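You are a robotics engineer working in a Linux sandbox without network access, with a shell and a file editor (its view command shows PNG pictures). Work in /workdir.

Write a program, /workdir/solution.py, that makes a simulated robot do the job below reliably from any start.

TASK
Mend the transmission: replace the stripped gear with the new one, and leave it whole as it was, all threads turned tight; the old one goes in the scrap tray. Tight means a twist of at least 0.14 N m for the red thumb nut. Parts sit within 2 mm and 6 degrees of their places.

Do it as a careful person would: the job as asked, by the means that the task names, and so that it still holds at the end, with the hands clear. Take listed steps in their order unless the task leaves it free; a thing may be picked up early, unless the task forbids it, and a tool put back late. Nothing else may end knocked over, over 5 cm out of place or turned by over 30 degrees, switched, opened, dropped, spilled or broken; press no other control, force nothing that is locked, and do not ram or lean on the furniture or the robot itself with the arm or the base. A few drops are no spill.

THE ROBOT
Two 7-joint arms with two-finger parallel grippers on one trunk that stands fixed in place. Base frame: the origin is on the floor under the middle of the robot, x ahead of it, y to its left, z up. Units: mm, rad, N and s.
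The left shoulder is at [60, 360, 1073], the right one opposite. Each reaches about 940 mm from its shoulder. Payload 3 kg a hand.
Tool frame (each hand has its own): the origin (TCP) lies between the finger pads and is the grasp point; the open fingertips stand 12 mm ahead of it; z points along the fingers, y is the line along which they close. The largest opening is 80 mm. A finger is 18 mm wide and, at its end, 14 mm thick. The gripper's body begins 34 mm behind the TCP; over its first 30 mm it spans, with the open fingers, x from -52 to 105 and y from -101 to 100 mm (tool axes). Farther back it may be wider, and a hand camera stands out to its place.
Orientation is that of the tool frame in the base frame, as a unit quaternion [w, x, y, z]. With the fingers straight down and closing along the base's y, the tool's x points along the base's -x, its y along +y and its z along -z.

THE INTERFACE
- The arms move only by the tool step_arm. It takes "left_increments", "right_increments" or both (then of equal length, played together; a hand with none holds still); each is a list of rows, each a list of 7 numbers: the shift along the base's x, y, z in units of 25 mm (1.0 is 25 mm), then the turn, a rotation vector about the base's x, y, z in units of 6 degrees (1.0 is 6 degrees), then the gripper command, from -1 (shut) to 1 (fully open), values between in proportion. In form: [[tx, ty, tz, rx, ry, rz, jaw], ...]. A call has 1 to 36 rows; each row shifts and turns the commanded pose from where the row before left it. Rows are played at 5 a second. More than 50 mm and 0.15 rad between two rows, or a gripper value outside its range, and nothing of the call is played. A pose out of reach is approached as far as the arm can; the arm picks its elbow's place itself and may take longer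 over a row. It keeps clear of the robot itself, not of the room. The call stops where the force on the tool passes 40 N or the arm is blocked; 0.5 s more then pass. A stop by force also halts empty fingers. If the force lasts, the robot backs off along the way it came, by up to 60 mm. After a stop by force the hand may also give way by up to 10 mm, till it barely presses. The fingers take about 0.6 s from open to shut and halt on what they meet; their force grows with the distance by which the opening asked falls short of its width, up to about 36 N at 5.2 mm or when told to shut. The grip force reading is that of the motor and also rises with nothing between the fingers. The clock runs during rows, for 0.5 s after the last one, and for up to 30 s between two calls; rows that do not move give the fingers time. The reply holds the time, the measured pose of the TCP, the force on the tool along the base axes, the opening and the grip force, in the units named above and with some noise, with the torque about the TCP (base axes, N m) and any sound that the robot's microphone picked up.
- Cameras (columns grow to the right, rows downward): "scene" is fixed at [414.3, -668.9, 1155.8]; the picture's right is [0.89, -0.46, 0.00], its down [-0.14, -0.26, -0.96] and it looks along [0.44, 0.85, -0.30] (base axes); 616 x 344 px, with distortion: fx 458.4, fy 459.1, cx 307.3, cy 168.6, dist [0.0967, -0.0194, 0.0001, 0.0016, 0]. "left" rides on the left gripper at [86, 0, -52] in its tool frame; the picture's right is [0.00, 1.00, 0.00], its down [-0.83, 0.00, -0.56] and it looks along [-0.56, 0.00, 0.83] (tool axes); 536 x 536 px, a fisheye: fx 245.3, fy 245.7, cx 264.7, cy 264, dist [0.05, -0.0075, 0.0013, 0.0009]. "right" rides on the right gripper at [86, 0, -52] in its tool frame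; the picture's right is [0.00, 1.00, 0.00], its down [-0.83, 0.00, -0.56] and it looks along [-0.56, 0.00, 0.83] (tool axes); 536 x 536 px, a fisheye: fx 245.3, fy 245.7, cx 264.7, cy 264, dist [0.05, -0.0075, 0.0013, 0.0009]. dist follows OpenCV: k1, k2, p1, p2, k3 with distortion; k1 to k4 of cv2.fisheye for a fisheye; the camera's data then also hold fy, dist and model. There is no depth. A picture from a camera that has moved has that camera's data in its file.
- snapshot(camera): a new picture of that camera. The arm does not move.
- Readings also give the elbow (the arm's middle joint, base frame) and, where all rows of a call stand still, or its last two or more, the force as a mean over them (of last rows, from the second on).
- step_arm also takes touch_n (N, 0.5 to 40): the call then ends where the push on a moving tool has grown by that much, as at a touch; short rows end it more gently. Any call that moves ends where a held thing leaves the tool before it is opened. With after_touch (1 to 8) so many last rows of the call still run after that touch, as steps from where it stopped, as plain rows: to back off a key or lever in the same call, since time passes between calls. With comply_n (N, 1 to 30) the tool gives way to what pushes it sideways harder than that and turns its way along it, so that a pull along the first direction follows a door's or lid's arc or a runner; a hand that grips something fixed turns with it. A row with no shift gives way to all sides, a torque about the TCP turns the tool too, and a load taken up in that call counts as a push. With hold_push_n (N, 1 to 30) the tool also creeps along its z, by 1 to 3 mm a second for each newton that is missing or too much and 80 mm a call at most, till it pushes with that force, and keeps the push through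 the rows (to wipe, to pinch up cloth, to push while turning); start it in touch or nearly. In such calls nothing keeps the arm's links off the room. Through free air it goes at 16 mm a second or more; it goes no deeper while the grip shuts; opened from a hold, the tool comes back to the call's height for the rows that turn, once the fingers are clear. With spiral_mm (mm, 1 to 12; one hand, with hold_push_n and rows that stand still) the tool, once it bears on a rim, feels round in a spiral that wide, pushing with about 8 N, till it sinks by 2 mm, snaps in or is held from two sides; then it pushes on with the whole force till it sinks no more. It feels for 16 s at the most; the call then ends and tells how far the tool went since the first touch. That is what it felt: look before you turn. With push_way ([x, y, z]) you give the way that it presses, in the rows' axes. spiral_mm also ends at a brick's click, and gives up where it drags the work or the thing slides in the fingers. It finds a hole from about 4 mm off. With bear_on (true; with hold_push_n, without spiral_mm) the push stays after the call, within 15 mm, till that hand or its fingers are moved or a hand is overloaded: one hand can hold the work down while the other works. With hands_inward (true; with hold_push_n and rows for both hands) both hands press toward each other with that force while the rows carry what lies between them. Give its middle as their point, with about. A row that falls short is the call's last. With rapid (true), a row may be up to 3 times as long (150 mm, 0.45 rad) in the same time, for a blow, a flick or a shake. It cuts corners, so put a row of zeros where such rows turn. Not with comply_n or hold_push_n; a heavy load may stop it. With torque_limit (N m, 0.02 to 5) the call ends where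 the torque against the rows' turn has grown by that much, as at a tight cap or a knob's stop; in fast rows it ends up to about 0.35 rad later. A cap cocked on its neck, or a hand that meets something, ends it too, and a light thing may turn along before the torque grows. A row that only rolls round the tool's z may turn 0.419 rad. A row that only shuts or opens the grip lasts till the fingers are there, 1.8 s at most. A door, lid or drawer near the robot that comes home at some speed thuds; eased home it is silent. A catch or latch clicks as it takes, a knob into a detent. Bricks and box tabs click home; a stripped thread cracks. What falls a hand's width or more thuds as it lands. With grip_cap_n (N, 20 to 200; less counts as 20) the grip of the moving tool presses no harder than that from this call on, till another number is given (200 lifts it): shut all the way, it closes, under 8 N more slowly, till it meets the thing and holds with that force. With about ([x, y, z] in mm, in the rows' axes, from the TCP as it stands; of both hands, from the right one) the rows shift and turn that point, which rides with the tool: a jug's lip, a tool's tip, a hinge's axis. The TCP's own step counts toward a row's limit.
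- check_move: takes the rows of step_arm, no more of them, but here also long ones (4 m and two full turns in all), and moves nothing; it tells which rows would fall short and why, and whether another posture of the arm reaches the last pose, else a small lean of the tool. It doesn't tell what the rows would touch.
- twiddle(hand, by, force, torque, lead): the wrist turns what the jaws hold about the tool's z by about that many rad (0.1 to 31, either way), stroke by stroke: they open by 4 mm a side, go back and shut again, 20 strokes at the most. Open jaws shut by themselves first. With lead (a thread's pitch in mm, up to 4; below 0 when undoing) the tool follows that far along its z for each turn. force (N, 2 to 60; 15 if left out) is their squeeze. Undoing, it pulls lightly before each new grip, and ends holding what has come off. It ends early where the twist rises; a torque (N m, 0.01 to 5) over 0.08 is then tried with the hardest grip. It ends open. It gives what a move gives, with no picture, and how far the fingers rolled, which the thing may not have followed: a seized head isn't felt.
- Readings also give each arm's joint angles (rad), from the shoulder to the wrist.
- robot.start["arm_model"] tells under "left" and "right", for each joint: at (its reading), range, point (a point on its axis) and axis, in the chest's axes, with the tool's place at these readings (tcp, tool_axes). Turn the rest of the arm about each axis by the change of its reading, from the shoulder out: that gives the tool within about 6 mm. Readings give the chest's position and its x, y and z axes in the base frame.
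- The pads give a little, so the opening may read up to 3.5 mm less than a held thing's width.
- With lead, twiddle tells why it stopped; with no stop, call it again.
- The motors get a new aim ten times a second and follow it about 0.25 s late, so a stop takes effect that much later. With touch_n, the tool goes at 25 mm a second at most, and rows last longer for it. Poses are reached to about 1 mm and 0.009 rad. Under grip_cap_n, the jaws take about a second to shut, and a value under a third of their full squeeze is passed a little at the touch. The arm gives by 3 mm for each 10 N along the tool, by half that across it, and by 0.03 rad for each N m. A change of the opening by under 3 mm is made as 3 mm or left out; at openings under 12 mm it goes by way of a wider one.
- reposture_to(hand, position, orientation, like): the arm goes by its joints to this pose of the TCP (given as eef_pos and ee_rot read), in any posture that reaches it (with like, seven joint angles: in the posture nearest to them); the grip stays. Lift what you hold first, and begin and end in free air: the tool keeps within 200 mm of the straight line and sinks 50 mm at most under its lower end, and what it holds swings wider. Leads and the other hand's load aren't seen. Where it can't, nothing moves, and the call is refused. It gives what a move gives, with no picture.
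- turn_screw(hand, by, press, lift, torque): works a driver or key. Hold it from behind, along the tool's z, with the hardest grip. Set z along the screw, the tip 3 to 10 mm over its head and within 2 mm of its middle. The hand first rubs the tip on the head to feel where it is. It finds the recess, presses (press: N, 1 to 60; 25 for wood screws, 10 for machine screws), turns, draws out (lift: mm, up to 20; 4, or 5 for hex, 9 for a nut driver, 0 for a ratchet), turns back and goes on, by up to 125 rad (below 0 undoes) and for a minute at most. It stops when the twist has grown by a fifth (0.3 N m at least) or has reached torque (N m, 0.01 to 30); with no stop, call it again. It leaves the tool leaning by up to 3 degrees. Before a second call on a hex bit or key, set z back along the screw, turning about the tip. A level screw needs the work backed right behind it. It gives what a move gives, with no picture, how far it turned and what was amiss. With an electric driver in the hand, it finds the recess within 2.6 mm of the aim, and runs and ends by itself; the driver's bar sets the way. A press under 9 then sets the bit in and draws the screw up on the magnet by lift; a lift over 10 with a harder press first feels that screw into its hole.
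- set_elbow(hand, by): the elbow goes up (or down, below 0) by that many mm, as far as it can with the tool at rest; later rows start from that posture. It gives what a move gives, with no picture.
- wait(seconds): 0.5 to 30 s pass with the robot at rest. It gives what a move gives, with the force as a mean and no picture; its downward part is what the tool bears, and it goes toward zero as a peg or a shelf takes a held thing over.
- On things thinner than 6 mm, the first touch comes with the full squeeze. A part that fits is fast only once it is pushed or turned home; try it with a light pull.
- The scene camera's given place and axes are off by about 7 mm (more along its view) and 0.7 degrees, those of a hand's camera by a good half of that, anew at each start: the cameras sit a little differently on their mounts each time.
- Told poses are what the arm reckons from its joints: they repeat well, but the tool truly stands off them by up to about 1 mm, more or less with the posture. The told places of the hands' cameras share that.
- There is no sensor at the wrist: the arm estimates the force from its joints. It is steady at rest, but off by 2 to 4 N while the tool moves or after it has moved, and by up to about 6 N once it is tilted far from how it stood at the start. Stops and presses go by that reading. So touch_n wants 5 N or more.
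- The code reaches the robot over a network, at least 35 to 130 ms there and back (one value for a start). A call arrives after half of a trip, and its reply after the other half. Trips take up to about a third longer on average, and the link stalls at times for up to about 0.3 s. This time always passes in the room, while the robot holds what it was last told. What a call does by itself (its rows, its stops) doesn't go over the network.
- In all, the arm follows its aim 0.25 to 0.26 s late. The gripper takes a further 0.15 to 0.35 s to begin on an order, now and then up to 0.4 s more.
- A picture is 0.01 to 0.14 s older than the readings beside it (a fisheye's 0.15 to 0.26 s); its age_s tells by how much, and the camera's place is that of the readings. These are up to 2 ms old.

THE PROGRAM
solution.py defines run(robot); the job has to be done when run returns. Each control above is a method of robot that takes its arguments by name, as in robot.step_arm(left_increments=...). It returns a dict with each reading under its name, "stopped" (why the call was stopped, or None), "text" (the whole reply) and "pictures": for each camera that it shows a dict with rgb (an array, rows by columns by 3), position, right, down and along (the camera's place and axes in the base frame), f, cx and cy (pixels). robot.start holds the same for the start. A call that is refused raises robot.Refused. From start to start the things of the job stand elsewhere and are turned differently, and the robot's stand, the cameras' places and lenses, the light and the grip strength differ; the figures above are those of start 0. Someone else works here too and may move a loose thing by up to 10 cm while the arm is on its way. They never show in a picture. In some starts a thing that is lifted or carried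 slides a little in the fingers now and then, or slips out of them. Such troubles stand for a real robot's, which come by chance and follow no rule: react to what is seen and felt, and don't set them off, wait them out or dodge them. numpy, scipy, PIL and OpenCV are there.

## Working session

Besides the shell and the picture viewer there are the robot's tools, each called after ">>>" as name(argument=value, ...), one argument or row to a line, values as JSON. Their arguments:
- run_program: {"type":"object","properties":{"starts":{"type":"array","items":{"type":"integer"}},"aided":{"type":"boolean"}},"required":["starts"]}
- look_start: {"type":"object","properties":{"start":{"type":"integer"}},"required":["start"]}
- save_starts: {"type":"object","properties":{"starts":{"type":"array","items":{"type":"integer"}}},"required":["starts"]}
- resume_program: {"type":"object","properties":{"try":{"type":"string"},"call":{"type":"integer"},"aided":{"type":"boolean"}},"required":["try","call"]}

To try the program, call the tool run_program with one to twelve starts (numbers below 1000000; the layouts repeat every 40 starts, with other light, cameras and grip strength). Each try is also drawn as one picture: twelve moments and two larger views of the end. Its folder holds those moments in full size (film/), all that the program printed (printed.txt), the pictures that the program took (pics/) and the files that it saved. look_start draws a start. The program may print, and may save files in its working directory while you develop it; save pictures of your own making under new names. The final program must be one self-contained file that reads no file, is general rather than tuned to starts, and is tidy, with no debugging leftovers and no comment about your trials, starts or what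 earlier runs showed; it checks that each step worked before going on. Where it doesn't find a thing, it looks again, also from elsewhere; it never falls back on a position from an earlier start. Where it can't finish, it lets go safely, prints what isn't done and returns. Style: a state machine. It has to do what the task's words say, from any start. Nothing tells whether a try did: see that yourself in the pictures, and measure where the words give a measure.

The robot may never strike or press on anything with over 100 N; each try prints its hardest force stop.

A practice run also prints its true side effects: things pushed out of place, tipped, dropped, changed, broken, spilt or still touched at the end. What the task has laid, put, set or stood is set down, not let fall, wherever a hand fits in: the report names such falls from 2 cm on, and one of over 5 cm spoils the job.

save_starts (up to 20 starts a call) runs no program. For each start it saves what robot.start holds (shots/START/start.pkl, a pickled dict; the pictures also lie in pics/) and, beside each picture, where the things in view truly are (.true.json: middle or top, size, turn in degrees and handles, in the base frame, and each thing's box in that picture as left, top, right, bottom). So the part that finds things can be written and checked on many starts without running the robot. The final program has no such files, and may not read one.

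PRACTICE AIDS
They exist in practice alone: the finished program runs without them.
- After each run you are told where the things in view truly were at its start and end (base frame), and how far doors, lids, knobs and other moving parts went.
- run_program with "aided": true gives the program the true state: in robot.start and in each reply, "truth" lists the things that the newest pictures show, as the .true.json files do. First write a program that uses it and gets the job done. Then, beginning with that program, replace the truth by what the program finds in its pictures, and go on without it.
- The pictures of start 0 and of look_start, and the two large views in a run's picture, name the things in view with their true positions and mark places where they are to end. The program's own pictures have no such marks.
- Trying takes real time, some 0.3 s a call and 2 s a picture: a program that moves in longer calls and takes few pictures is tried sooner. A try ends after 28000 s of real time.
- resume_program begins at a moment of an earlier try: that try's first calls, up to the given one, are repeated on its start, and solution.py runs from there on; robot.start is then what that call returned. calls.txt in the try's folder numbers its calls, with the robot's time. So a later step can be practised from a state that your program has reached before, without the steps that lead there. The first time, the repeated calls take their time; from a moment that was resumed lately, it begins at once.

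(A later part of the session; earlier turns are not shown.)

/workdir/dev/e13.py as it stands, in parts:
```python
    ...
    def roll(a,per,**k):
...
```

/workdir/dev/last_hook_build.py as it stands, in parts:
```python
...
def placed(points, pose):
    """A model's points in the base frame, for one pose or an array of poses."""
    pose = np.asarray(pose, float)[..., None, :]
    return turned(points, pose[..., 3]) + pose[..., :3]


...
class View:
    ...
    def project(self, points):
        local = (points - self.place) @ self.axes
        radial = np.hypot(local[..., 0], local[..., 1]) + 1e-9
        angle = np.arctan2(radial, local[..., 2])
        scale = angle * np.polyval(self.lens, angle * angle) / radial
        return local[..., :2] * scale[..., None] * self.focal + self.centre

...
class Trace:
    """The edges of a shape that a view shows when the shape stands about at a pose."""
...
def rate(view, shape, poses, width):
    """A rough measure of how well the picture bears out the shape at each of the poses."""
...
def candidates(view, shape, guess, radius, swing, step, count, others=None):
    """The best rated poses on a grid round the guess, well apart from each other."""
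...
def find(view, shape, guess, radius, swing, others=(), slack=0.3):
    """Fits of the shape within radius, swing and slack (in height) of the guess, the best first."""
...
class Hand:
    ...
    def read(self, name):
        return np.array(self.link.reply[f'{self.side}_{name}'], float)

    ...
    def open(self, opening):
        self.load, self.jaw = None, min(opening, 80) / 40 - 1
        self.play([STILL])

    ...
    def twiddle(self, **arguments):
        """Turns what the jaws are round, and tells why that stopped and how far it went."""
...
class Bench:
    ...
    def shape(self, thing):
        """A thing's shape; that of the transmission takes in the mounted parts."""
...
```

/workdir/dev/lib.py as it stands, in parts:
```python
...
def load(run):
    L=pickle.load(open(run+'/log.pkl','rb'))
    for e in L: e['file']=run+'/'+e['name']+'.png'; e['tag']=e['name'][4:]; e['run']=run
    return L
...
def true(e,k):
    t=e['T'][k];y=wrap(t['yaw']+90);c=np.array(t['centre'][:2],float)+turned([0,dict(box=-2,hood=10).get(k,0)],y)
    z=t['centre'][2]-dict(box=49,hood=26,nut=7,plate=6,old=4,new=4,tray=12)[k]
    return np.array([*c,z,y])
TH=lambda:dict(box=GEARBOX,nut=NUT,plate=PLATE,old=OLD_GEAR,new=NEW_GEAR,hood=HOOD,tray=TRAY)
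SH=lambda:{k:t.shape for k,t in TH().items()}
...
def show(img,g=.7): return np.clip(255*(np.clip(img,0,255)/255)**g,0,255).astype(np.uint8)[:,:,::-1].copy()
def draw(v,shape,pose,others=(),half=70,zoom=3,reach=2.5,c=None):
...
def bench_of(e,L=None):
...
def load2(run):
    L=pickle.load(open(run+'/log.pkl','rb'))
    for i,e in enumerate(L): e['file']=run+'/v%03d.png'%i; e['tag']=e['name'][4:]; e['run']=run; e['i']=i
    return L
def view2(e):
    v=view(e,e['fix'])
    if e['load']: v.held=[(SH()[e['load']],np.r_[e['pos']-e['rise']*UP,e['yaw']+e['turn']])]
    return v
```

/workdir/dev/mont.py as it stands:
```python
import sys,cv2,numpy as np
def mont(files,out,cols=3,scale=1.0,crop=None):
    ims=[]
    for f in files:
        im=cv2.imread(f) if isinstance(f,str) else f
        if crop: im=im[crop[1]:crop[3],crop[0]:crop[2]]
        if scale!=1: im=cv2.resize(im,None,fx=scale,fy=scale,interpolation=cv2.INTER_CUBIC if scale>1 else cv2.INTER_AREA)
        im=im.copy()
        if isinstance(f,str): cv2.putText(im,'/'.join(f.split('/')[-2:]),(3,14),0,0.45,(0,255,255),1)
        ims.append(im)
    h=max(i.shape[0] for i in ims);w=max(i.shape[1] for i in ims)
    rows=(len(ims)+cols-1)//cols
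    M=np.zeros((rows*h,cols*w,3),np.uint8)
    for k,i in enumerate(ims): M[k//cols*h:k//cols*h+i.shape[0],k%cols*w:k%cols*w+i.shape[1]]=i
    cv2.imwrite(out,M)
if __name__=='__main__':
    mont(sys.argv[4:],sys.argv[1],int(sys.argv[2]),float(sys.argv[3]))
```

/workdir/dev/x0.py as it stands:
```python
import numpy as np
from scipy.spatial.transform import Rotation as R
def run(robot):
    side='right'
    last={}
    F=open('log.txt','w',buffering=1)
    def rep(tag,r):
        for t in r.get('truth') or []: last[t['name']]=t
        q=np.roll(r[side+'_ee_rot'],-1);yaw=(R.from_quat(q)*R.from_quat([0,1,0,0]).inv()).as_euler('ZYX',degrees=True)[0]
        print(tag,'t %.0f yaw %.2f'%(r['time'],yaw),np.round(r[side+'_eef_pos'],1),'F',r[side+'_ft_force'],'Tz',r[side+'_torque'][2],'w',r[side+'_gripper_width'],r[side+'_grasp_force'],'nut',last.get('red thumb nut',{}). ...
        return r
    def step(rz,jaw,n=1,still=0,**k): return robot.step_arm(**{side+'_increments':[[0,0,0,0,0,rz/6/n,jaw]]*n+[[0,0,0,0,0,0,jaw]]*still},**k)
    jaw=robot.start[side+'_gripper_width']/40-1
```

```bash
cd /workdir; cat runs/030_start9/log.txt | cut -c1-250
```

```text
start t 752 yaw -0.11 [735.8 -50.6 847.4] F [-2.0, -0.2, -0.2] Tz 0.0 w 32.8 0.2 nut 115.0 -90.0   
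tw 0.2 20 0.16 t 758 yaw -11.59 [736.2 -51.6 847.2] F [-2.2, 0.6, -1.5] Tz 0.04 w 34.2 0.1 nut 115.0 -90.0 0.209  
tw 0.2 60 0.16 t 773 yaw 0.46 [735.7 -50.9 847.5] F [-3.0, 1.1, -0.5] Tz 0.06 w 33.8 0.1 nut 113.0 -92.0 0.0  the twist at the wrist rose to the torque asked for
tw 0.2 60 0.16 t 788 yaw -11.14 [736.2 -51.1 847.5] F [-1.1, 0.4, -0.8] Tz -0.11 w 33.0 0.1 nut 102.0 -102.0 0.209  
tw 0.3 35 0.16 t 801 yaw -2.75 [736.2 -50.9 847.7] F [-2.7, 1.1, -1.3] Tz 0.07 w 32.6 0.0 nut 102.0 -103.0 0.017  the twist at the wrist rose to the torque asked for
tw 0.6 20 0.16 t 815 yaw -4.70 [736.5 -51.  847.9] F [-1.2, 1.2, -0.5] Tz -0.03 w 33.0 0.0 nut 102.0 -103.0 0.035  the twist at the wrist rose to the torque asked for
tw 0.6 20 0.16 t 830 yaw -4.93 [736.7 -51.4 847.7] F [-1.3, 0.9, -1.2] Tz 0.1 w 33.0 0.1 nut 102.0 -103.0 0.017  the twist at the wrist rose to the torque asked for
tw 0.2 60 0.14 t 844 yaw -2.29 [736.4 -51.5 847.7] F [-2.5, 1.2, -0.7] Tz 0.02 w 32.6 0.1 nut 102.0 -102.0 0.017  the twist at the wrist rose to the torque asked for
tw 0.2 60 0.18 t 859 yaw -1.95 [736.2 -51.3 847.7] F [-1.3, 1.8, -1.0] Tz 0.07 w 32.6 0.1 nut 102.0 -103.0 0.017  the twist at the wrist rose to the torque asked for
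tw 0.2 60 0.2 t 874 yaw -3.21 [736.3 -51.5 847.6] F [-1.6, 1.0, -1.3] Tz 0.02 w 32.6 0.1 nut 102.0 -103.0 0.017  the twist at the wrist rose to the torque asked for
tw 0.2 60 0.22 t 888 yaw -3.90 [736.3 -51.6 847.6] F [-3.0, -0.7, -1.3] Tz 0.08 w 32.6 0.0 nut 101.0 -104.0 0.017  the twist at the wrist rose to the torque asked for
tw 0.2 60 0.16 t 903 yaw -2.29 [736.2 -51.5 847.6] F [-1.2, 0.1, 0.1] Tz -0.14 w 32.6 0.0 nut 102.0 -103.0 0.017  the twist at the wrist rose to the torque asked for
tw 0.2 20 0.16 t 917 yaw -4.24 [736.3 -51.7 847.7] F [-1.1, 1.1, -1.0] Tz -0.03 w 33.0 0.0 nut 102.0 -103.0 0.017  the twist at the wrist rose to the torque asked for
```

```bash
cd /workdir; cat dev/x0.py > solution.py; cat >> solution.py <<'P'
    r=robot.start; rep('start',r)
    def yaw(r):
        q=np.roll(r[side+'_ee_rot'],-1);return (R.from_quat(q)*R.from_quat([0,1,0,0]).inv()).as_euler('ZYX',degrees=True)[0]
    y0=yaw(r)
    for by,force,tq in [(0.35,20,.15),(0.5,20,.15),(0.35,15,.15)]*8:
        r=rep('tw %s %s %s'%(by,force,tq),robot.twiddle(hand=side,by=by,force=force,lead=1,torque=tq))
        r=step(0,jaw); r=step(y0-yaw(r),jaw,4)
P
sed -i "s/side='right'/side='right' if robot.start['right_eef_pos'][2]<900 else 'left'/" solution.py
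```

```text
(no output)
```

>>> resume_program(
  try="029_start8",
  call=290,
  aided=true,
)

```text
start 8: the program ran to its end; ended at 1124 s after 72 calls; force stops 0; side effects: none; picture: runs/031_start8/film.png
truly, at the start (base frame, mm): new gear middle [750.0, -180.0, 759.0], turned -90.0 degrees; pressure plate middle [735.0, 0.0, 828.0], turned -90.0 degrees; red thumb nut middle [735.0, 0.0, 841.0], turned -90.0 degrees; clear gear hood middle [735.0, -10.0, 828.0], turned -90.0 degrees; stripped gear middle [735.0, 0.0, 818.0], turned -90.0 degrees; spur scrap top [750.0, 195.0, 752.0], turned -90.0 degrees; scrap tray middle [750.0, 195.0, 760.0], turned -90.0 degrees; transmission middle [735.0, 2.0, 797.0], turned -90.0 degrees
truly, at the end (base frame, mm): new gear middle [733.0, 0.0, 818.0], turned 146.0 degrees; pressure plate middle [732.0, 0.0, 828.0], turned -96.0 degrees; red thumb nut middle [733.0, 0.0, 841.0], turned 117.0 degrees; clear gear hood middle [636.0, -125.0, 774.0], turned -90.0 degrees; stripped gear middle [750.0, 194.0, 756.0], turned -45.0 degrees; spur scrap top [750.0, 195.0, 752.0], turned -90.0 degrees; transmission middle [733.0, 2.0, 797.0], turned -92.0 degrees; repair board middle [740.0, 0.0, 753.0], turned -90.0 degrees; scrap tray middle [750.0, 195.0, 760.0], turned -90.0 degrees; transmission leaflet middle [1062.0, 90.0, 873.0], turned -92.0 degrees
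```

```bash
cd /workdir; cat runs/031_start8/log.txt | cut -c1-250
```

```text
start t 736 yaw 0.34 [ 7.336e+02 -3.000e-01  8.464e+02] F [0.3, 1.1, 0.2] Tz -0.05 w 32.8 0.1 nut 121.0 -90.0   
tw 0.35 20 0.15 t 750 yaw -14.93 [ 7.336e+02 -2.000e-01  8.466e+02] F [0.9, -0.7, 0.8] Tz -0.01 w 34.0 0.0 nut 121.0 -90.0 0.209  the twist at the wrist rose to the torque asked for
tw 0.5 20 0.15 t 766 yaw -15.17 [ 7.337e+02 -2.000e-01  8.467e+02] F [0.4, -1.4, 0.7] Tz -0.02 w 34.0 0.1 nut 121.0 -90.0 0.035  the twist at the wrist rose to the torque asked for
tw 0.35 15 0.15 t 782 yaw -15.17 [ 7.338e+02 -3.000e-01  8.473e+02] F [-0.7, -0.4, 1.2] Tz -0.05 w 34.0 0.0 nut 121.0 -90.0 0.209  the twist at the wrist rose to the torque asked for
tw 0.35 20 0.15 t 798 yaw -15.74 [ 7.340e+02 -3.000e-01  8.475e+02] F [-0.3, 0.6, 0.6] Tz -0.07 w 34.0 0.1 nut 121.0 -90.0 0.209  the twist at the wrist rose to the torque asked for
tw 0.5 20 0.15 t 813 yaw -15.63 [ 7.340e+02 -3.000e-01  8.477e+02] F [-0.9, -0.8, 0.7] Tz 0.0 w 34.0 0.1 nut 121.0 -90.0 0.035  the twist at the wrist rose to the torque asked for
tw 0.35 15 0.15 t 830 yaw -15.29 [ 7.340e+02 -4.000e-01  8.478e+02] F [-0.1, 1.2, 0.8] Tz -0.09 w 34.0 0.0 nut 121.0 -90.0 0.209  the twist at the wrist rose to the torque asked for
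tw 0.35 20 0.15 t 846 yaw -15.87 [ 7.341e+02 -3.000e-01  8.479e+02] F [-0.1, 1.0, 0.6] Tz -0.05 w 34.0 0.1 nut 120.0 -91.0 0.209  the twist at the wrist rose to the torque asked for
tw 0.5 20 0.15 t 862 yaw -16.68 [ 7.342e+02 -4.000e-01  8.480e+02] F [-2.7, 0.9, 0.1] Tz -0.1 w 34.0 0.1 nut 120.0 -91.0 0.297  the twist at the wrist rose to the torque asked for
tw 0.35 15 0.15 t 878 yaw -16.44 [ 7.343e+02 -4.000e-01  8.482e+02] F [-1.2, -0.8, -0.4] Tz -0.08 w 34.0 0.0 nut 120.0 -91.0 0.192  the twist at the wrist rose to the torque asked for
tw 0.35 20 0.15 t 895 yaw -16.55 [ 7.344e+02 -4.000e-01  8.483e+02] F [-1.3, -0.3, -1.0] Tz -0.07 w 34.0 0.0 nut 119.0 -91.0 0.209  the twist at the wrist rose to the torque asked for
tw 0.5 20 0.15 t 911 yaw -17.25 [ 7.345e+02 -7.000e-01  8.484e+02] F [-1.0, -0.7, 1.6] Tz -0.1 w 34.0 0.1 nut 119.0 -91.0 0.297  the twist at the wrist rose to the torque asked for
tw 0.35 15 0.15 t 928 yaw -17.38 [735.   -0.9 848.4] F [-0.3, 1.2, 2.2] Tz -0.12 w 34.0 0.0 nut 119.0 -91.0 0.209  the twist at the wrist rose to the torque asked for
tw 0.35 20 0.15 t 944 yaw -16.79 [735.3  -1.  848.5] F [-0.3, -1.6, 1.2] Tz -0.06 w 34.0 0.0 nut 119.0 -91.0 0.209  the twist at the wrist rose to the torque asked for
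tw 0.5 20 0.15 t 960 yaw -17.14 [ 7.348e+02 -8.000e-01  8.483e+02] F [-1.6, -0.3, -0.7] Tz 0.02 w 34.0 0.1 nut 119.0 -91.0 0.297  the twist at the wrist rose to the torque asked for
tw 0.35 15 0.15 t 977 yaw -24.24 [ 7.346e+02 -3.000e-01  8.484e+02] F [-1.7, 0.4, 0.0] Tz 0.01 w 34.4 0.1 nut 118.0 -92.0 0.349  
tw 0.35 20 0.15 t 994 yaw -17.83 [ 7.337e+02 -7.000e-01  8.481e+02] F [-0.9, -1.4, 1.7] Tz -0.02 w 34.0 0.0 nut 118.0 -92.0 0.209  the twist at the wrist rose to the torque asked for
tw 0.5 20 0.15 t 1009 yaw -17.83 [ 7.337e+02 -7.000e-01  8.479e+02] F [0.5, -0.1, -0.1] Tz -0.15 w 34.0 0.0 nut 118.0 -92.0 0.297  the twist at the wrist rose to the torque asked for
tw 0.35 15 0.15 t 1026 yaw -18.19 [ 7.338e+02 -8.000e-01  8.477e+02] F [-1.2, 0.4, 0.7] Tz -0.07 w 34.0 0.1 nut 118.0 -92.0 0.209  the twist at the wrist rose to the torque asked for
tw 0.35 20 0.15 t 1042 yaw -18.30 [ 7.340e+02 -7.000e-01  8.475e+02] F [-2.2, -1.4, 0.4] Tz -0.11 w 34.0 0.2 nut 118.0 -92.0 0.209  the twist at the wrist rose to the torque asked for
tw 0.5 20 0.15 t 1058 yaw -18.64 [ 7.342e+02 -7.000e-01  8.477e+02] F [0.8, 2.0, 0.2] Tz -0.04 w 34.0 0.2 nut 118.0 -92.0 0.297  the twist at the wrist rose to the torque asked for
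tw 0.35 15 0.15 t 1074 yaw -18.89 [ 7.343e+02 -7.000e-01  8.477e+02] F [-1.1, 1.2, -0.2] Tz -0.15 w 34.0 0.0 nut 118.0 -92.0 0.209  the twist at the wrist rose to the torque asked for
tw 0.35 20 0.15 t 1090 yaw -18.64 [ 7.341e+02 -7.000e-01  8.478e+02] F [-0.1, -0.4, -0.3] Tz -0.09 w 34.0 0.1 nut 118.0 -92.0 0.209  the twist at the wrist rose to the torque asked for
tw 0.5 20 0.15 t 1105 yaw -19.11 [ 7.340e+02 -5.000e-01  8.479e+02] F [-0.1, -0.7, 1.1] Tz -0.05 w 34.0 0.0 nut 117.0 -92.0 0.297  the twist at the wrist rose to the torque asked for
tw 0.35 15 0.15 t 1122 yaw -19.23 [ 7.340e+02 -5.000e-01  8.477e+02] F [-0.3, -0.4, 1.3] Tz -0.05 w 34.0 0.1 nut 117.0 -92.0 0.209  the twist at the wrist rose to the torque asked for
```

```bash
cd /workdir; cat > dev/t30.py <<'P'
exec(open('/workdir/dev/lib.py').read())
ims=[]
for k in('plate','nut'):
  for run in ['runs/029_start1','runs/029_start10','runs/029_start9','runs/029_start2']:
    L=[e for e in load2(run) if e['load']==k and 'line_up' in e['tag']]
    e=L[-1];v=view2(e);sh=SH()[k]
    pose,ag=find(v,sh,v.held[0][1],4,36)[0]
    print(k,run,pose-true(e,k),ag)
    ims.append(draw(v,sh,pose,half=55,zoom=4))
cv2.imwrite('/tmp/a.png',np.vstack([np.hstack(ims[:4]),np.hstack(ims[4:])]))
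P
python3 dev/t30.py
```

```text
plate runs/029_start1 [ 0.81 -0.31 -1.14  2.13] 0.6212121212121212
plate runs/029_start10 [ 2.32  0.84 -0.65 -0.72] 0.7313432835820896
plate runs/029_start9 [ 2.11 -0.38 -0.09 -0.37] 0.7761194029850746
plate runs/029_start2 [ 0.16 -0.52 -1.39 -0.25] 0.6716417910447762
nut runs/029_start1 [  0.42  -0.12  -0.9  234.97] 0.864406779661017
nut runs/029_start10 [  1.97   0.55  -0.21 212.68] 0.8888888888888888
nut runs/029_start9 [  2.21  -0.01  -0.26 214.54] 0.8032786885245902
nut runs/029_start2 [  1.15   0.04  -1.44 213.14] 0.8524590163934426
```

View /tmp/a.png

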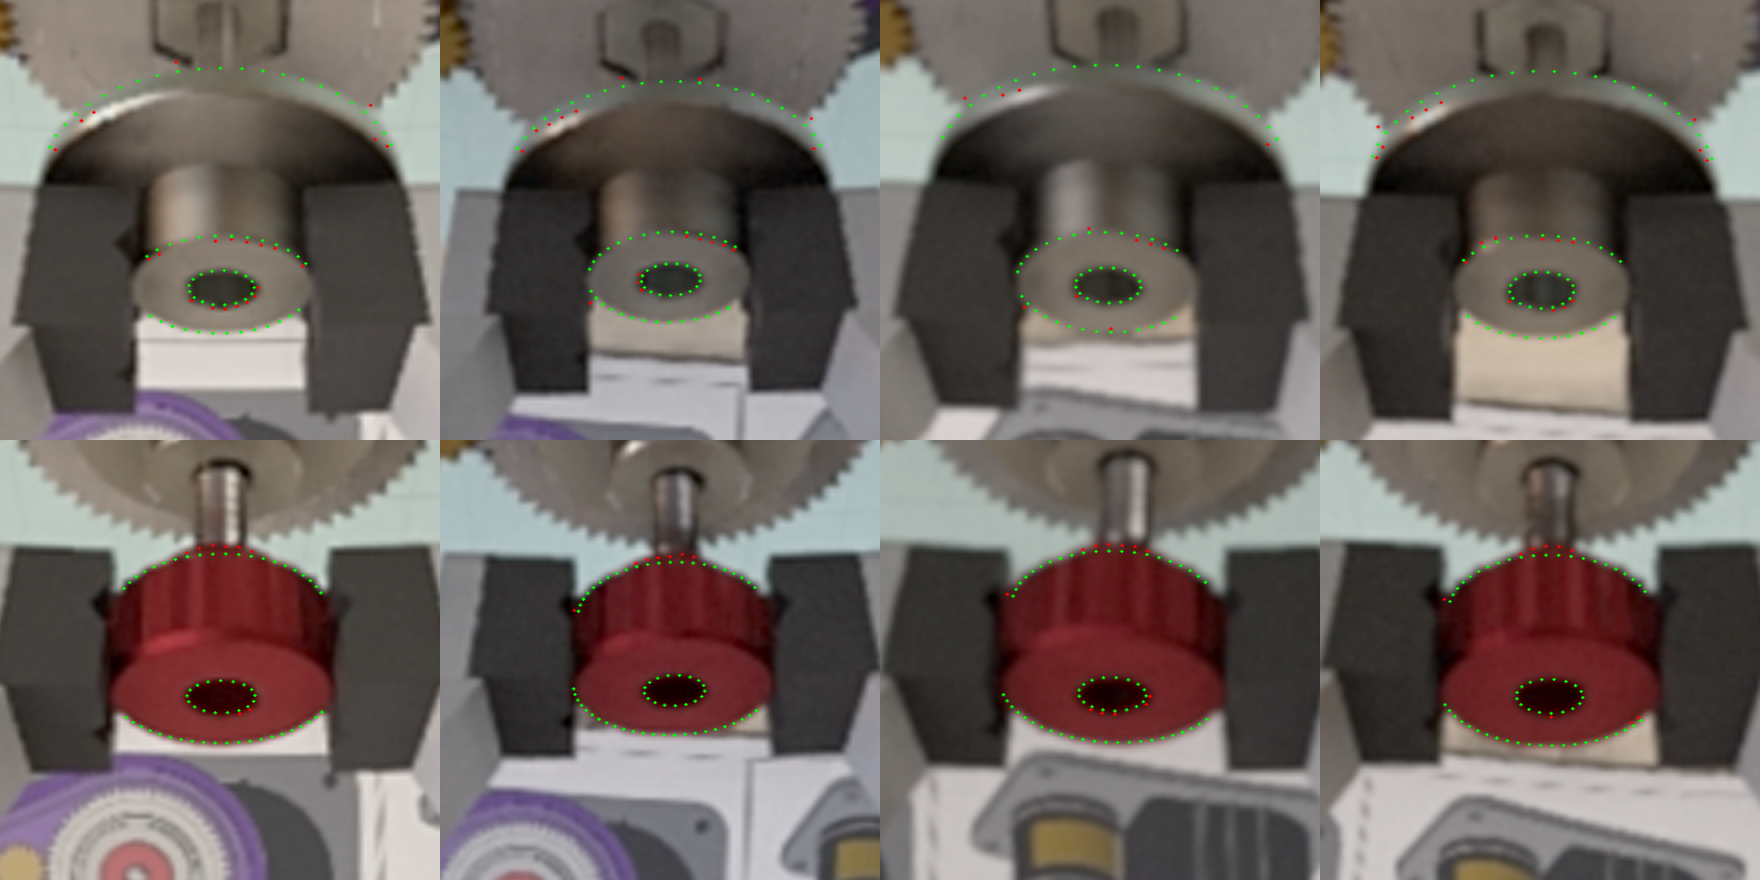

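```bash
cd /workdir; cat > dev/t31.py <<'P'
exec(open('/workdir/dev/lib.py').read())
runs=sorted(glob.glob('runs/029_*')+glob.glob('runs/024_*'))
for k in('plate','nut'):
  part=TH()[k];rows={'held':[],'pick':[]}
  for run in runs:
    LL=load2(run)
    L=[e for e in LL if e['load']==k and 'line_up' in e['tag']]
    if not L: continue
    e=L[-1];v=view2(e)
    B,_=bench_of(e);B.board=e['board'];b=true(e,'box');b[2]=e['board'][2]
    box=find(v,B.shape(GEARBOX),b,6,0,v.held)[0][0];be=box-true(e,'box')
    out=[]
    for dz in(0,.4,.8):
        sh=copy(part.shape);sh.points=sh.points+dz*UP;sh.opaque=[(d,l+dz,h+dz) for d,l,h in sh.opaque]
        pose,ag=find(v,sh,v.held[0][1],4,36)[0]
        out+= [*(pose-true(e,k)-be)[:3],ag]
    rows['held'].append([e['side']=='right',e['board'][2]-748,(v.held[0][1]-true(e,k))[2],*be[:2]]+out)
    L=[e for e in LL if not e['load'] and e['tag'].startswith(k+'_on') and 'reach_for' in e['tag']]
    e=L[-1];v=view2(e);g=true(e,k);g[2]=e['board'][2];out=[]
    for dz in(0,.4,.8):
        sh=copy(part.shape);sh.points=sh.points+dz*UP;sh.opaque=[(d,l+dz,h+dz) for d,l,h in sh.opaque]
        pose,ag=find(v,sh,g,4,36)[0]
        out+= [*(pose-true(e,k))[:3],ag]
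    rows['pick'].append([e['yaw']]+out)
  for n,r in rows.items():
    r=np.array(r,float);print(k,n)
    if n=='held':print(r)
    print('mean',r.mean(0));print('std ',r.std(0))
P
python3 dev/t31.py
```

```text
plate held
[[ 0.    0.4   0.6  -0.29  0.89  0.03  0.69  0.06  0.66 -0.27  0.7  -0.09  0.68 -0.62  0.67 -0.19  0.68]
 [ 1.   -0.2  -0.5   0.08 -0.27  1.39  0.92 -0.15  0.63  0.95  0.88 -0.18  0.62  0.42  0.78 -0.23  0.6 ]
 [ 1.    0.1  -0.6  -0.29  0.21  1.67  0.51 -0.97  0.76  1.38  0.48 -1.11  0.82  0.93  0.38 -1.09  0.76]
 [ 1.   -0.1  -0.8   0.34 -0.21  0.99  0.5  -0.73  0.74  0.72  0.49 -0.93  0.73  0.39  0.49 -1.09  0.73]
 [ 1.   -0.6  -1.2  -0.99 -0.61  1.8   0.3  -0.8   0.62  1.51  0.25 -0.98  0.64  1.34  0.27 -1.21  0.7 ]
 [ 1.    0.4  -0.8   0.24  0.31  2.08  0.53 -1.17  0.73  1.78  0.53 -1.34  0.73  1.49  0.51 -1.5   0.75]
 [ 1.    0.2   0.4   0.5   0.36  0.29  0.47  0.29  0.68 -0.06  0.45  0.25  0.62 -0.4   0.45  0.15  0.6 ]
 [ 1.    0.    0.3  -0.9  -0.71  1.05 -0.16 -0.01  0.73  0.77 -0.18 -0.22  0.75  0.46 -0.16 -0.39  0.78]
 [ 1.   -0.2  -1.1  -1.02 -0.25  0.96  0.19 -1.12  0.74  0.7   0.22 -1.3   0.8   0.42  0.24 -1.46  0.77]
 [ 1.   -0.8  -1.1  -0.1  -0.28  0.26 -0.24 -0.21  0.67  0.03 -0.25 -0.4   0.69 -0.28 -0.32 -0.51  0.66]
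 [ 1.    0.1  -0.5   0.78 -0.47  0.52  0.04 -0.59  0.75  0.24  0.05 -0.73  0.69 -0.03  0.04 -0.91  0.67]
 [ 1.    0.1  -0.5  -1.3   0.83  2.04  0.71 -0.81  0.72  1.75  0.72 -0.96  0.74  1.48  0.73 -1.1   0.74]
 [ 1.    0.   -0.2   0.61  0.68  1.18  0.01 -0.36  0.64  0.66 -0.11 -0.38  0.66  0.22 -0.12 -0.47  0.67]
 [ 0.   -0.6  -0.6   0.47  0.5   1.33 -0.44 -0.33  0.73  1.06 -0.43 -0.49  0.79  0.75 -0.34 -0.62  0.81]
 [ 1.   -0.1  -0.2   0.48 -0.52  1.63  0.14 -0.03  0.78  1.4   0.17 -0.23  0.76  1.15  0.18 -0.41  0.72]]
mean [ 0.87 -0.09 -0.45 -0.09  0.03  1.15  0.28 -0.46  0.71  0.84  0.26 -0.61  0.71  0.51  0.25 -0.74  0.71]
std  [0.34 0.34 0.53 0.65 0.52 0.63 0.37 0.44 0.05 0.63 0.37 0.47 0.06 0.65 0.36 0.48 0.06]
plate pick
mean [-9.05  0.34  0.11 -0.29  0.82  0.1   0.13 -0.46  0.82 -0.14  0.16 -0.62  0.82]
std  [9.17 0.77 0.64 0.32 0.04 0.74 0.64 0.34 0.04 0.73 0.64 0.36 0.04]
nut held
[[ 0.    0.4   0.4  -0.8   0.86  0.63  0.22 -0.41  0.89  0.24  0.25 -0.56  0.87 -0.17  0.29 -0.69  0.8 ]
 [ 1.   -0.2  -1.3   0.2  -0.29  1.41  0.08 -1.08  0.89  0.99  0.09 -1.22  0.89  0.53  0.11 -1.33  0.87]
 [ 1.    0.1   0.4  -0.68  0.03  0.75 -0.15  0.14  0.9   0.44 -0.15 -0.07  0.9   0.09 -0.14 -0.27  0.9 ]
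 [ 1.   -0.1  -0.3   0.37 -0.11  0.39 -0.13  0.23  0.81  0.12 -0.13 -0.    0.84 -0.18 -0.14 -0.22  0.87]
 [ 1.   -0.6  -1.3  -0.62 -0.31  1.05  0.18 -0.52  0.86  0.76  0.17 -0.74  0.86  0.44  0.16 -0.95  0.88]
 [ 1.    0.4  -0.4   0.36  0.28  1.61  0.27 -0.75  0.89  1.27  0.27 -0.93  0.89  0.91  0.28 -1.11  0.9 ]
 [ 1.    0.2  -0.7   0.4   0.61  0.98 -0.04 -0.66  0.86  0.71 -0.   -0.88  0.87  0.43  0.03 -1.08  0.87]
 [ 1.    0.   -0.4  -1.23 -0.72  0.83 -0.11 -0.15  0.78  0.5  -0.09 -0.37  0.79  0.16 -0.08 -0.58  0.83]
 [ 1.   -0.2  -0.6  -1.13 -0.17  0.68  0.14 -0.19  0.87  0.42  0.13 -0.43  0.89  0.15  0.11 -0.67  0.89]
 [ 1.   -0.8  -1.7   0.   -0.12  1.15  0.16 -0.4   0.85  0.87  0.18 -0.61  0.84  0.58  0.19 -0.81  0.87]
 [ 1.    0.1  -0.3   0.72 -0.27 -0.05  0.36 -0.49  0.86 -0.31  0.34 -0.73  0.88 -0.64  0.32 -0.95  0.86]
 [ 1.    0.1   0.2  -0.34  0.41  0.02  0.42 -0.05  0.92 -0.38  0.47 -0.17  0.92 -0.79  0.53 -0.29  0.85]
 [ 1.    0.   -0.5   0.72  0.8   0.75 -0.31 -0.59  0.86  0.37 -0.28 -0.73  0.86 -0.05 -0.27 -0.84  0.85]
 [ 0.   -0.6  -1.2   0.47  0.44  0.94  0.01 -0.56  0.88  0.59 -0.   -0.76  0.9   0.23 -0.02 -0.94  0.92]
 [ 1.   -0.1  -0.3   0.53 -0.51  1.67  0.51 -0.11  0.8   1.36  0.6  -0.31  0.83  0.97  0.66 -0.48  0.81]]
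mean [ 0.87 -0.09 -0.53 -0.07  0.06  0.85  0.11 -0.37  0.86  0.53  0.12 -0.57  0.87  0.18  0.14 -0.75  0.87]
std  [0.34 0.34 0.61 0.65 0.46 0.49 0.22 0.34 0.04 0.48 0.23 0.33 0.03 0.48 0.25 0.32 0.03]
nut pick
mean [-3.97 -0.37  0.24  0.2   0.94 -0.61  0.26  0.02  0.95 -0.85  0.28 -0.16  0.96]
std  [12.77  0.69  0.46  0.38  0.03  0.69  0.48  0.38  0.03  0.68  0.49  0.38  0.03]
```

```bash
cd /workdir/runs; grep -n "SETBACK\|TRUTH MOVED\|HEARD" 029_*/log.txt 024_*/log.txt | grep -v "HEARD pop\|start3/" | cut -c1-260; python3 - <<'P'
import json,glob,collections
c=collections.defaultdict(list)
for s in range(40):
    for f in glob.glob('/workdir/shots/%d/**/*.true.json'%s,recursive=True):
        T=json.load(open(f))
        T=T if isinstance(T,list) else T.get('things',T)
        b=[t for t in T if t['name']=='transmission']
        if b: c[tuple(b[0]['centre'][:2])].append(s);break
for k in sorted(c): print(k,c[k])
P
```

```text
029_start1/log.txt:80:232   524    ** TRUTH MOVED plate [ 4. 52.  0.] yaw -104.0 -106.0 tilt 0
029_start1/log.txt:139:377   868   ** HEARD snap
029_start10/log.txt:53:163   418    ** TRUTH MOVED old [18. 67.  0.] yaw 165.0 166.0 tilt 0
029_start10/log.txt:62:189   457    ** TRUTH MOVED old [-2. -3.  0.] yaw 136.0 136.0 tilt 0
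029_start10/log.txt:123:347   833   ** TRUTH MOVED new [-1.  3.  0.] yaw 148.0 142.0 tilt 0
029_start10/log.txt:124:347   833   ** TRUTH MOVED box [0. 2. 0.] yaw -91.0 -96.0 tilt 0
029_start10/log.txt:143:389   896   ** HEARD snap
029_start11/log.txt:58:169   438    ** TRUTH MOVED old [2. 3. 0.] yaw 164.0 165.0 tilt 0
029_start11/log.txt:136:355   837   ** HEARD snap
029_start12/log.txt:18: 46    88     !! SETBACK the hood does not come to rest where it should | hand [ 636.2 -215.6  803.4   -0.    -0.1] | stopped in row 8 (right hand): the force on the tool changed by as much as was asked; the commanded pose now lies on th
029_start12/log.txt:22: 49    97     !! SETBACK the hood does not come to rest where it should | hand [ 636.3 -215.5  804.     0.     0.8] | stopped in row 8 (right hand): the force on the tool changed by as much as was asked; the commanded pose now lies on th
029_start12/log.txt:32: 71   129     !! SETBACK the hood does not come to rest where it should | hand [ 636.5 -214.9  800.8   -0.     0.1] | stopped in row 9 (right hand): the force on the tool changed by as much as was asked; the commanded pose now lies on th
029_start12/log.txt:36: 74   138     !! SETBACK the hood does not come to rest where it should | hand [ 635.3 -216.1  801.    -0.     0.1] | stopped in row 9 (right hand): the force on the tool changed by as much as was asked; the commanded pose now lies on th
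029_start12/log.txt:161:408   931   ** HEARD snap
029_start14/log.txt:133:348   855   ** HEARD snap
029_start2/log.txt:128:349   851   ** HEARD snap
029_start31/log.txt:39: 96   322     ** HEARD thud
029_start31/log.txt:40: 96   322     !! SETBACK the pressure plate has slipped out of the fingers | hand [637.1 -33.6 858.9  15.1  -0.2] | stopped in row 3 (left hand): the held thing left the tool; the commanded pose is now the measured one
029_start31/log.txt:119:300   736   ** TRUTH MOVED box [0. 2. 0.] yaw -90.0 -92.0 tilt 0
029_start31/log.txt:138:346   807   ** HEARD snap
029_start5/log.txt:134:353   838   ** HEARD snap
029_start6/log.txt:99:280   593    ** HEARD thud
029_start6/log.txt:100:280   593    !! SETBACK the thumb nut has slipped out of the fingers | hand [676.6 -29.6 880.   -0.    0.5] | stopped in row 6 (right hand): the held thing left the tool; the commanded pose is now the measured one
029_start6/log.txt:145:387   883   ** HEARD snap
029_start8/log.txt:109:301   772   ** TRUTH MOVED box [ 1. -1.  0.] yaw -90.0 -92.0 tilt 0
029_start8/log.txt:116:328   841   !! SETBACK the thumb nut does not get tight | hand [734.2   0.  845.5  -0.1   0.2] | None
029_start8/log.txt:123:349   867   ** TRUTH MOVED box [1. 0. 0.] yaw -93.0 -95.0 tilt 0
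029_start8/log.txt:142:388   932   ** HEARD snap
029_start9/log.txt:113:313   827   ** TRUTH MOVED box [0. 2. 0.] yaw -91.0 -93.0 tilt 0
029_start9/log.txt:122:330   860    ** TRUTH MOVED hood [ 29. -70.   0.] yaw -90.0 -85.0 tilt 0
029_start9/log.txt:151:375  1044   ** HEARD snap
024_start0/log.txt:39:105   338      ** TRUTH MOVED nut [ 38. -38.   0.] yaw -90.0 -91.0 tilt 0
024_start0/log.txt:80:234   510    !! SETBACK the new gear does not line up with the shaft | hand [785.7  52.3 860.8  60.3   0.2] | None
024_start0/log.txt:171:473   949   ** HEARD snap
024_start13/log.txt:136:383   839    ** TRUTH MOVED hood [ -8. -79.   0.] yaw -90.0 -91.0 tilt 0
024_start13/log.txt:152:422   884   ** HEARD snap
024_start4/log.txt:59:181   458    ** TRUTH MOVED old [ 1.  4. -1.] yaw 166.0 166.0 tilt 0
024_start4/log.txt:80:232   522    !! SETBACK the new gear does not line up with the shaft | hand [784.8 -50.5 861.8 -59.1   0.3] | None
024_start4/log.txt:104:293   597    !! SETBACK the new gear does not line up with the shaft | hand [784.6 -50.  861.4 -56.8   0. ] | None
024_start4/log.txt:191:509  1023   ** HEARD snap
024_start7/log.txt:58:172   443    ** TRUTH MOVED old [-2. -3.  0.] yaw -74.0 -74.0 tilt 0
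024_start7/log.txt:134:399   882   !! SETBACK the thumb nut does not get tight | hand [ 735.7 -151.   846.7    0.3    0.2] | None
024_start7/log.txt:153:497   995   !! SETBACK the thumb nut does not get tight | hand [ 735.  -151.2  846.1   -0.3    0. ] | None
024_start7/log.txt:179:563  1074   ** HEARD snap
(735.0, -148.0) [7]
(735.0, -98.0) [10, 11, 12, 30, 33, 38]
(735.0, -48.0) [2, 9, 16, 18, 19, 21, 22, 24, 28, 29, 32, 34, 35, 39]
(735.0, 2.0) [8, 15, 23, 36, 37]
(735.0, 52.0) [31]
(785.0, -148.0) [13]
(785.0, -98.0) [25]
(785.0, -48.0) [4, 5, 6, 17]
(785.0, 52.0) [0, 3]
```

```bash
cd /workdir/runs; sed -n 44,66p 029_start10/log.txt | cut -c1-220; echo; sed -n 120,155p 029_start9/log.txt | cut -c1-220; echo; sed -n 36,52p 029_start31/log.txt | cut -c1-220; echo;  sed -n 96,112p 029_start6/log.txt | cut -c1-220
```

```text
125   353    at right [735.3 -99.4 827.6  74.7   0.2] part-tcp [ -0.3  -0.6 -13.6]
125   353   > take_hold old
128   358   > lay_aside [751.3  96.2 748.4]
131   362    > set_down [637.2  65.2 761.6 -30.    0. ]
137   374      located old True [ 637.3   65.3  748.4 -105.9] err [ 1.3  0.3  0.4 -0.9] pic 21
138   376   > reach_for old [751.3  96.2 748.4]
140   382    > circle_board
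158   409     cal left [-2.9 -0.1 -1.1 -0.8 -0.2 -0.2] [738.2 -98.5 748.4  -0.3]
162   412     located old True [ 634.7   65.7  748.4 -104. ] err [-1.3  0.7  0.4  1. ] pic 28
163   418    ** TRUTH MOVED old [18. 67.  0.] yaw 165.0 166.0 tilt 0
165   419      search old 130 True [ 654.5  132.7  748.4 -102.8] pic 29
165   419     located old False [ 654.5  132.7  748.4 -102.4] err [0.5 0.7 0.4 1.6] pic 29
170   427     located old True [ 653.   132.3  748.4 -103.5] err [-1.   0.3  0.4  0.5] pic 30
173   433     located old True [ 654.2  132.5  748.4 -104. ] err [ 0.2  0.5  0.4 -0. ] pic 31
180   440    at left [654.  133.  761.9   0.5  -0. ] part-tcp [  0.   -1.  -13.9]
180   440   > take_hold old
186   448    located tray True [748.4  95.6 748.4  -0.5] err [-1.6  0.6  0.4 -0.5] pic 32
186   448   > set_down [748.4  95.6 766.1 -30.    0. ]
189   457    ** TRUTH MOVED old [-2. -3.  0.] yaw 136.0 136.0 tilt 0
192   460     located old True [ 746.2   93.2  752.4 -133.4] err [-0.8  0.2  0.4  0.6] pic 33
193   462  > gear_in
193   462   > reach_for new [735.2 -99.8 846.4]
199   472     located new True [ 751.1 -279.3  755.4   -3.1] err [ 1.1  0.7  0.4 -3.1] pic 34

325   851   > reach_for hood [734.8 -50.3 845.9]
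329   856     located hood True [ 637.2 -164.5  747.9   -0.8] err [ 0.2 -0.5 -0.1 -0.8] pic 46
330   860    ** TRUTH MOVED hood [ 29. -70.   0.] yaw -90.0 -85.0 tilt 0
332   862      search hood 130 False [ 637.2 -164.5  747.9   -0.8] pic 47
332   862      unconfirmed hood pic 47
332   862      search hood 130 False [ 637.2 -164.5  747.9   -0.8] pic 47
332   862      height hood None
336   870      unconfirmed hood pic 48
336   870      search hood 330 False [ 637.2 -164.5  747.9   -0.8] pic 48
336   870      height hood None
339   904      unconfirmed hood pic 49
339   904       unconfirmed hood pic 49
339   904      search hood 330 False [ 637.2 -164.5  747.9   -0.8] pic 49
339   904      height hood None
342   939      unconfirmed hood pic 50
342   939      search hood 330 False [ 637.2 -164.5  747.9   -0.8] pic 50
342   939      height hood None
345   976      unconfirmed hood pic 51
345   976      search hood 330 True [ 665.7 -236.6  747.9    8.6] pic 51
345   976     located hood False [ 665.7 -236.6  747.9    8.6] err [ 0.6 -2.5 -0.1  3.6] pic 51
349  1008     located hood True [ 665.7 -234.9  747.9    5. ] err [ 0.5 -0.8 -0.1  0. ] pic 52
352  1013     located hood True [ 665.2 -234.7  747.9    5.3] err [ 0.1 -0.7 -0.1  0.3] pic 53
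356  1018    at right [ 665.2 -234.7  792.7    0.3   -0.1] part-tcp [ -0.1   0.7 -44.7]
356  1018   > take_hold hood
359  1024   > line_up 0
362  1028     located box True [735.1 -50.3 747.9  -2.9] err [ 0.2 -0.3 -0.1  0.1] pic 54
362  1028     load hood [-8.  -0.3] [  0.3   0.7 -44.6   5.1] rel err [ 0.2 -0.1 -0.2  0. ]
369  1034     located box True [735.2 -50.4 747.9  -3. ] err [ 0.3 -0.4 -0.1  0. ] pic 55
369  1034     load hood [-8.  0.] [  0.2   0.5 -44.4   5. ] rel err [-0.2  0.1 -0.1 -0.1]
369  1034   > slide_on [735.  -50.9 897.6  -7.9   0. ] 55.40
374  1042    slid True over rest -0.1 shift [0.1 0.8] F [-2.9 -1.6  3.1]
375  1044   ** HEARD snap
375  1044      step_arm 26 [735.  -50.4 846.6  -7.6  -0.5] F [-13.6  -7.6  26.2] Tz 0.01 None g 23.6 nut [   0.1   -0.    86.  -168. ] None
376  1046   > leave_mounted hood
381  1051     located box True [735.3 -50.4 747.9  -3. ] err [ 0.4 -0.4 -0.1  0. ] pic 56
381  1051     height hood 54.16

 89   313   > take_hold plate
 92   317   > lay_aside [735.1  50.9 748.1  -0.1]
 95   320    > set_down [637.1 -34.1 764.   15.    0. ]
 96   322     ** HEARD thud
 96   322     !! SETBACK the pressure plate has slipped out of the fingers | hand [637.1 -33.6 858.9  15.1  -0.2] | stopped in row 3 (left hand): the held thing left the tool; the commanded pose is now the measured one
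 96   322  > recover
 96   322   > let_go
 98   324  > plate_off
 98   324   > reach_for plate [735.1  50.9 748.1  -0.1]
102   327     located plate True [636.6 -33.3 748.1  14.6] err [-0.4  0.7  0.1  0. ] pic 17
105   333     located plate True [637.1 -33.3 748.1  14.6] err [ 0.1  0.7  0.1 -0. ] pic 18
112   339    at left [636.8 -33.3 764.6  15.1  -0.2] part-tcp [  0.2  -0.7 -16.6]
112   339   > take_hold plate
115   344   > lay_aside [735.1  50.9 748.1  -0.1]
115   344    > set_down [637.1 -34.1 764.6  15.    0. ]
121   356      located plate True [637.  -33.4 748.1  14.5] err [-0.   0.6  0.1 -0. ] pic 19
122   358  > gear_out

270   582     located nut True [676.5 -29.1 748.  140.3] err [ 0.5 -0.1  0.   0. ] pic 44
277   588    at right [676.5 -28.8 761.3   0.   -0.1] part-tcp [ -0.5  -0.2 -13.3]
277   588   > take_hold nut
280   593    ** HEARD thud
280   593    !! SETBACK the thumb nut has slipped out of the fingers | hand [676.6 -29.6 880.   -0.    0.5] | stopped in row 6 (right hand): the held thing left the tool; the commanded pose is now the measured one
280   593  > recover
280   593   > let_go
281   595  > nut_on
281   595   > reach_for nut [784.5 -49.4 846. ]
285   598     located nut True [676.7 -29.1 748.  140.3] err [ 0.7 -0.1  0.   0. ] pic 45
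288   604     located nut True [676.9 -28.8 748.  140.3] err [0.9 0.2 0.  0. ] pic 46
295   611    at right [676.6 -28.7 760.3   0.   -0.1] part-tcp [ -0.6  -0.3 -12.3]
295   611   > take_hold nut
298   616   > line_up 0
301   619     located box True [784.4 -49.5 748.    0.5] err [0.4 0.5 0.  0.5] pic 47
301   619     load nut [-0.  -0.2] [  1.5   0.4 -12.5 140.3] rel err [ 1.6 -0.1 -1.2 -0.5]
305   623     located box True [784.7 -49.2 748.    0.6] err [0.7 0.8 0.  0.6] pic 48
```

```bash
cd /workdir; cat > dev/t32.py <<'P'
exec(open('/workdir/dev/lib.py').read())
import time
L=load2('runs/029_start9');ims=[]
for i in(47,48,49,50,51):
    e=L[i];v=view2(e);B,held=bench_of(e);t=true(e,'hood');t[2]=747.9
    others=B.others(HOOD)
    pose,ag=fit([v],HOOD_SHAPE,t,[3,3,.3,5],others)
    print(i,e['pos'],e['yaw'],pose-t,ag,Trace(v,HOOD_SHAPE,pose,others).share,rate(v,HOOD_SHAPE,t[None],1.8))
    t0=time.time();g=np.array([637.2,-164.5,747.9,-.8])
    c=candidates(v,HOOD_SHAPE,g,130 if i==47 else 330,40 if i==47 else 180,3,6,others)
    print(time.time()-t0,[(p.round(),rate(v,HOOD_SHAPE,p[None],1.8).round(2)) for p in c])
    im=show(v.rgb)
    for p in v.project(placed(HOOD_SHAPE.points,t))[::3]: cv2.circle(im,tuple(p.astype(int)),1,(0,0,255),-1)
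    ims.append(im)
ims.append(ims[0]*0)
cv2.imwrite('/tmp/a.png',np.vstack([np.hstack(ims[:3]),np.hstack(ims[3:])]))
P
python3 dev/t32.py
```

```text
47 [ 637.2 -164.7  812.6] 0.0 [ 0.39 -0.79  0.2   0.92] 0.8226950354609929 0.6527777777777778 [0.73]
1.0539588928222656 [(array([ 544., -120.,  748.,   26.]), array([0.83])), (array([ 586., -122.,  748.,  -37.]), array([0.8])), (array([ 559., -134.,  748.,  -37.]), array([0.78])), (array([ 547., -170.,  748.,  -28.]), array([0.76])), (array([ 586., -114.,  748.,  -37.]), array([0.76])), (array([ 547., -110.,  748.,   17.]), array([0.75]))]
48 [ 637.1 -164.8  948. ] 7.105427357601002e-15 [-0.22 -1.2  -0.43 -2.71] 0.7887323943661971 1.0 [0.74]
28.94305992126465 [(array([748., 132., 748., -37.]), array([0.88])), (array([ 727.,  120.,  748., -145.]), array([0.88])), (array([742., 114., 748., 143.]), array([0.88])), (array([721., 136., 748.,  26.]), array([0.88])), (array([760., 132., 748., -73.]), array([0.87])), (array([730., 132., 748., 116.]), array([0.87]))]
49 [ 637.4 -165.2  948.5] 90.00051581779258 [ 0.21 -0.89  0.3  -0.08] 0.9512195121951219 1.0 [0.78]
31.559542655944824 [(array([727., 124., 748., 125.]), array([0.88])), (array([ 739.,  130.,  748., -109.]), array([0.87])), (array([712., 124., 748.,  80.]), array([0.83])), (array([ 736.,  120.,  748., -127.]), array([0.83])), (array([727., 132., 748., 107.]), array([0.83])), (array([ 748.,  126.,  748., -109.]), array([0.82]))]
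50 [740.2 -50.5 997.4] 179.8854085937622 [ 0.46 -1.64 -0.3   7.13] 0.6164383561643836 1.0 [0.79]
38.69086575508118 [(array([745.,  -8., 748., -73.]), array([0.89])), (array([751., 124., 748., -64.]), array([0.86])), (array([733., 142., 748., -10.]), array([0.84])), (array([730., -12., 748.,  17.]), array([0.84])), (array([766., 114., 748., 134.]), array([0.83])), (array([742., 130., 748., -28.]), array([0.83]))]
51 [682.5  92.4 969.4] -0.11413315596067974 [ 0.8  -2.55 -0.61  2.97] 0.7486910994764397 0.9271844660194175 [0.79]
23.54858708381653 [(array([ 763., -102.,  748., -163.]), array([0.89])), (array([721., 124., 748., 134.]), array([0.84])), (array([730., 136., 748., -28.]), array([0.84])), (array([736.,  -8., 748., -46.]), array([0.83])), (array([ 730.,  144.,  748., -154.]), array([0.81])), (array([ 748.,  -14.,  748., -100.]), array([0.81]))]
```

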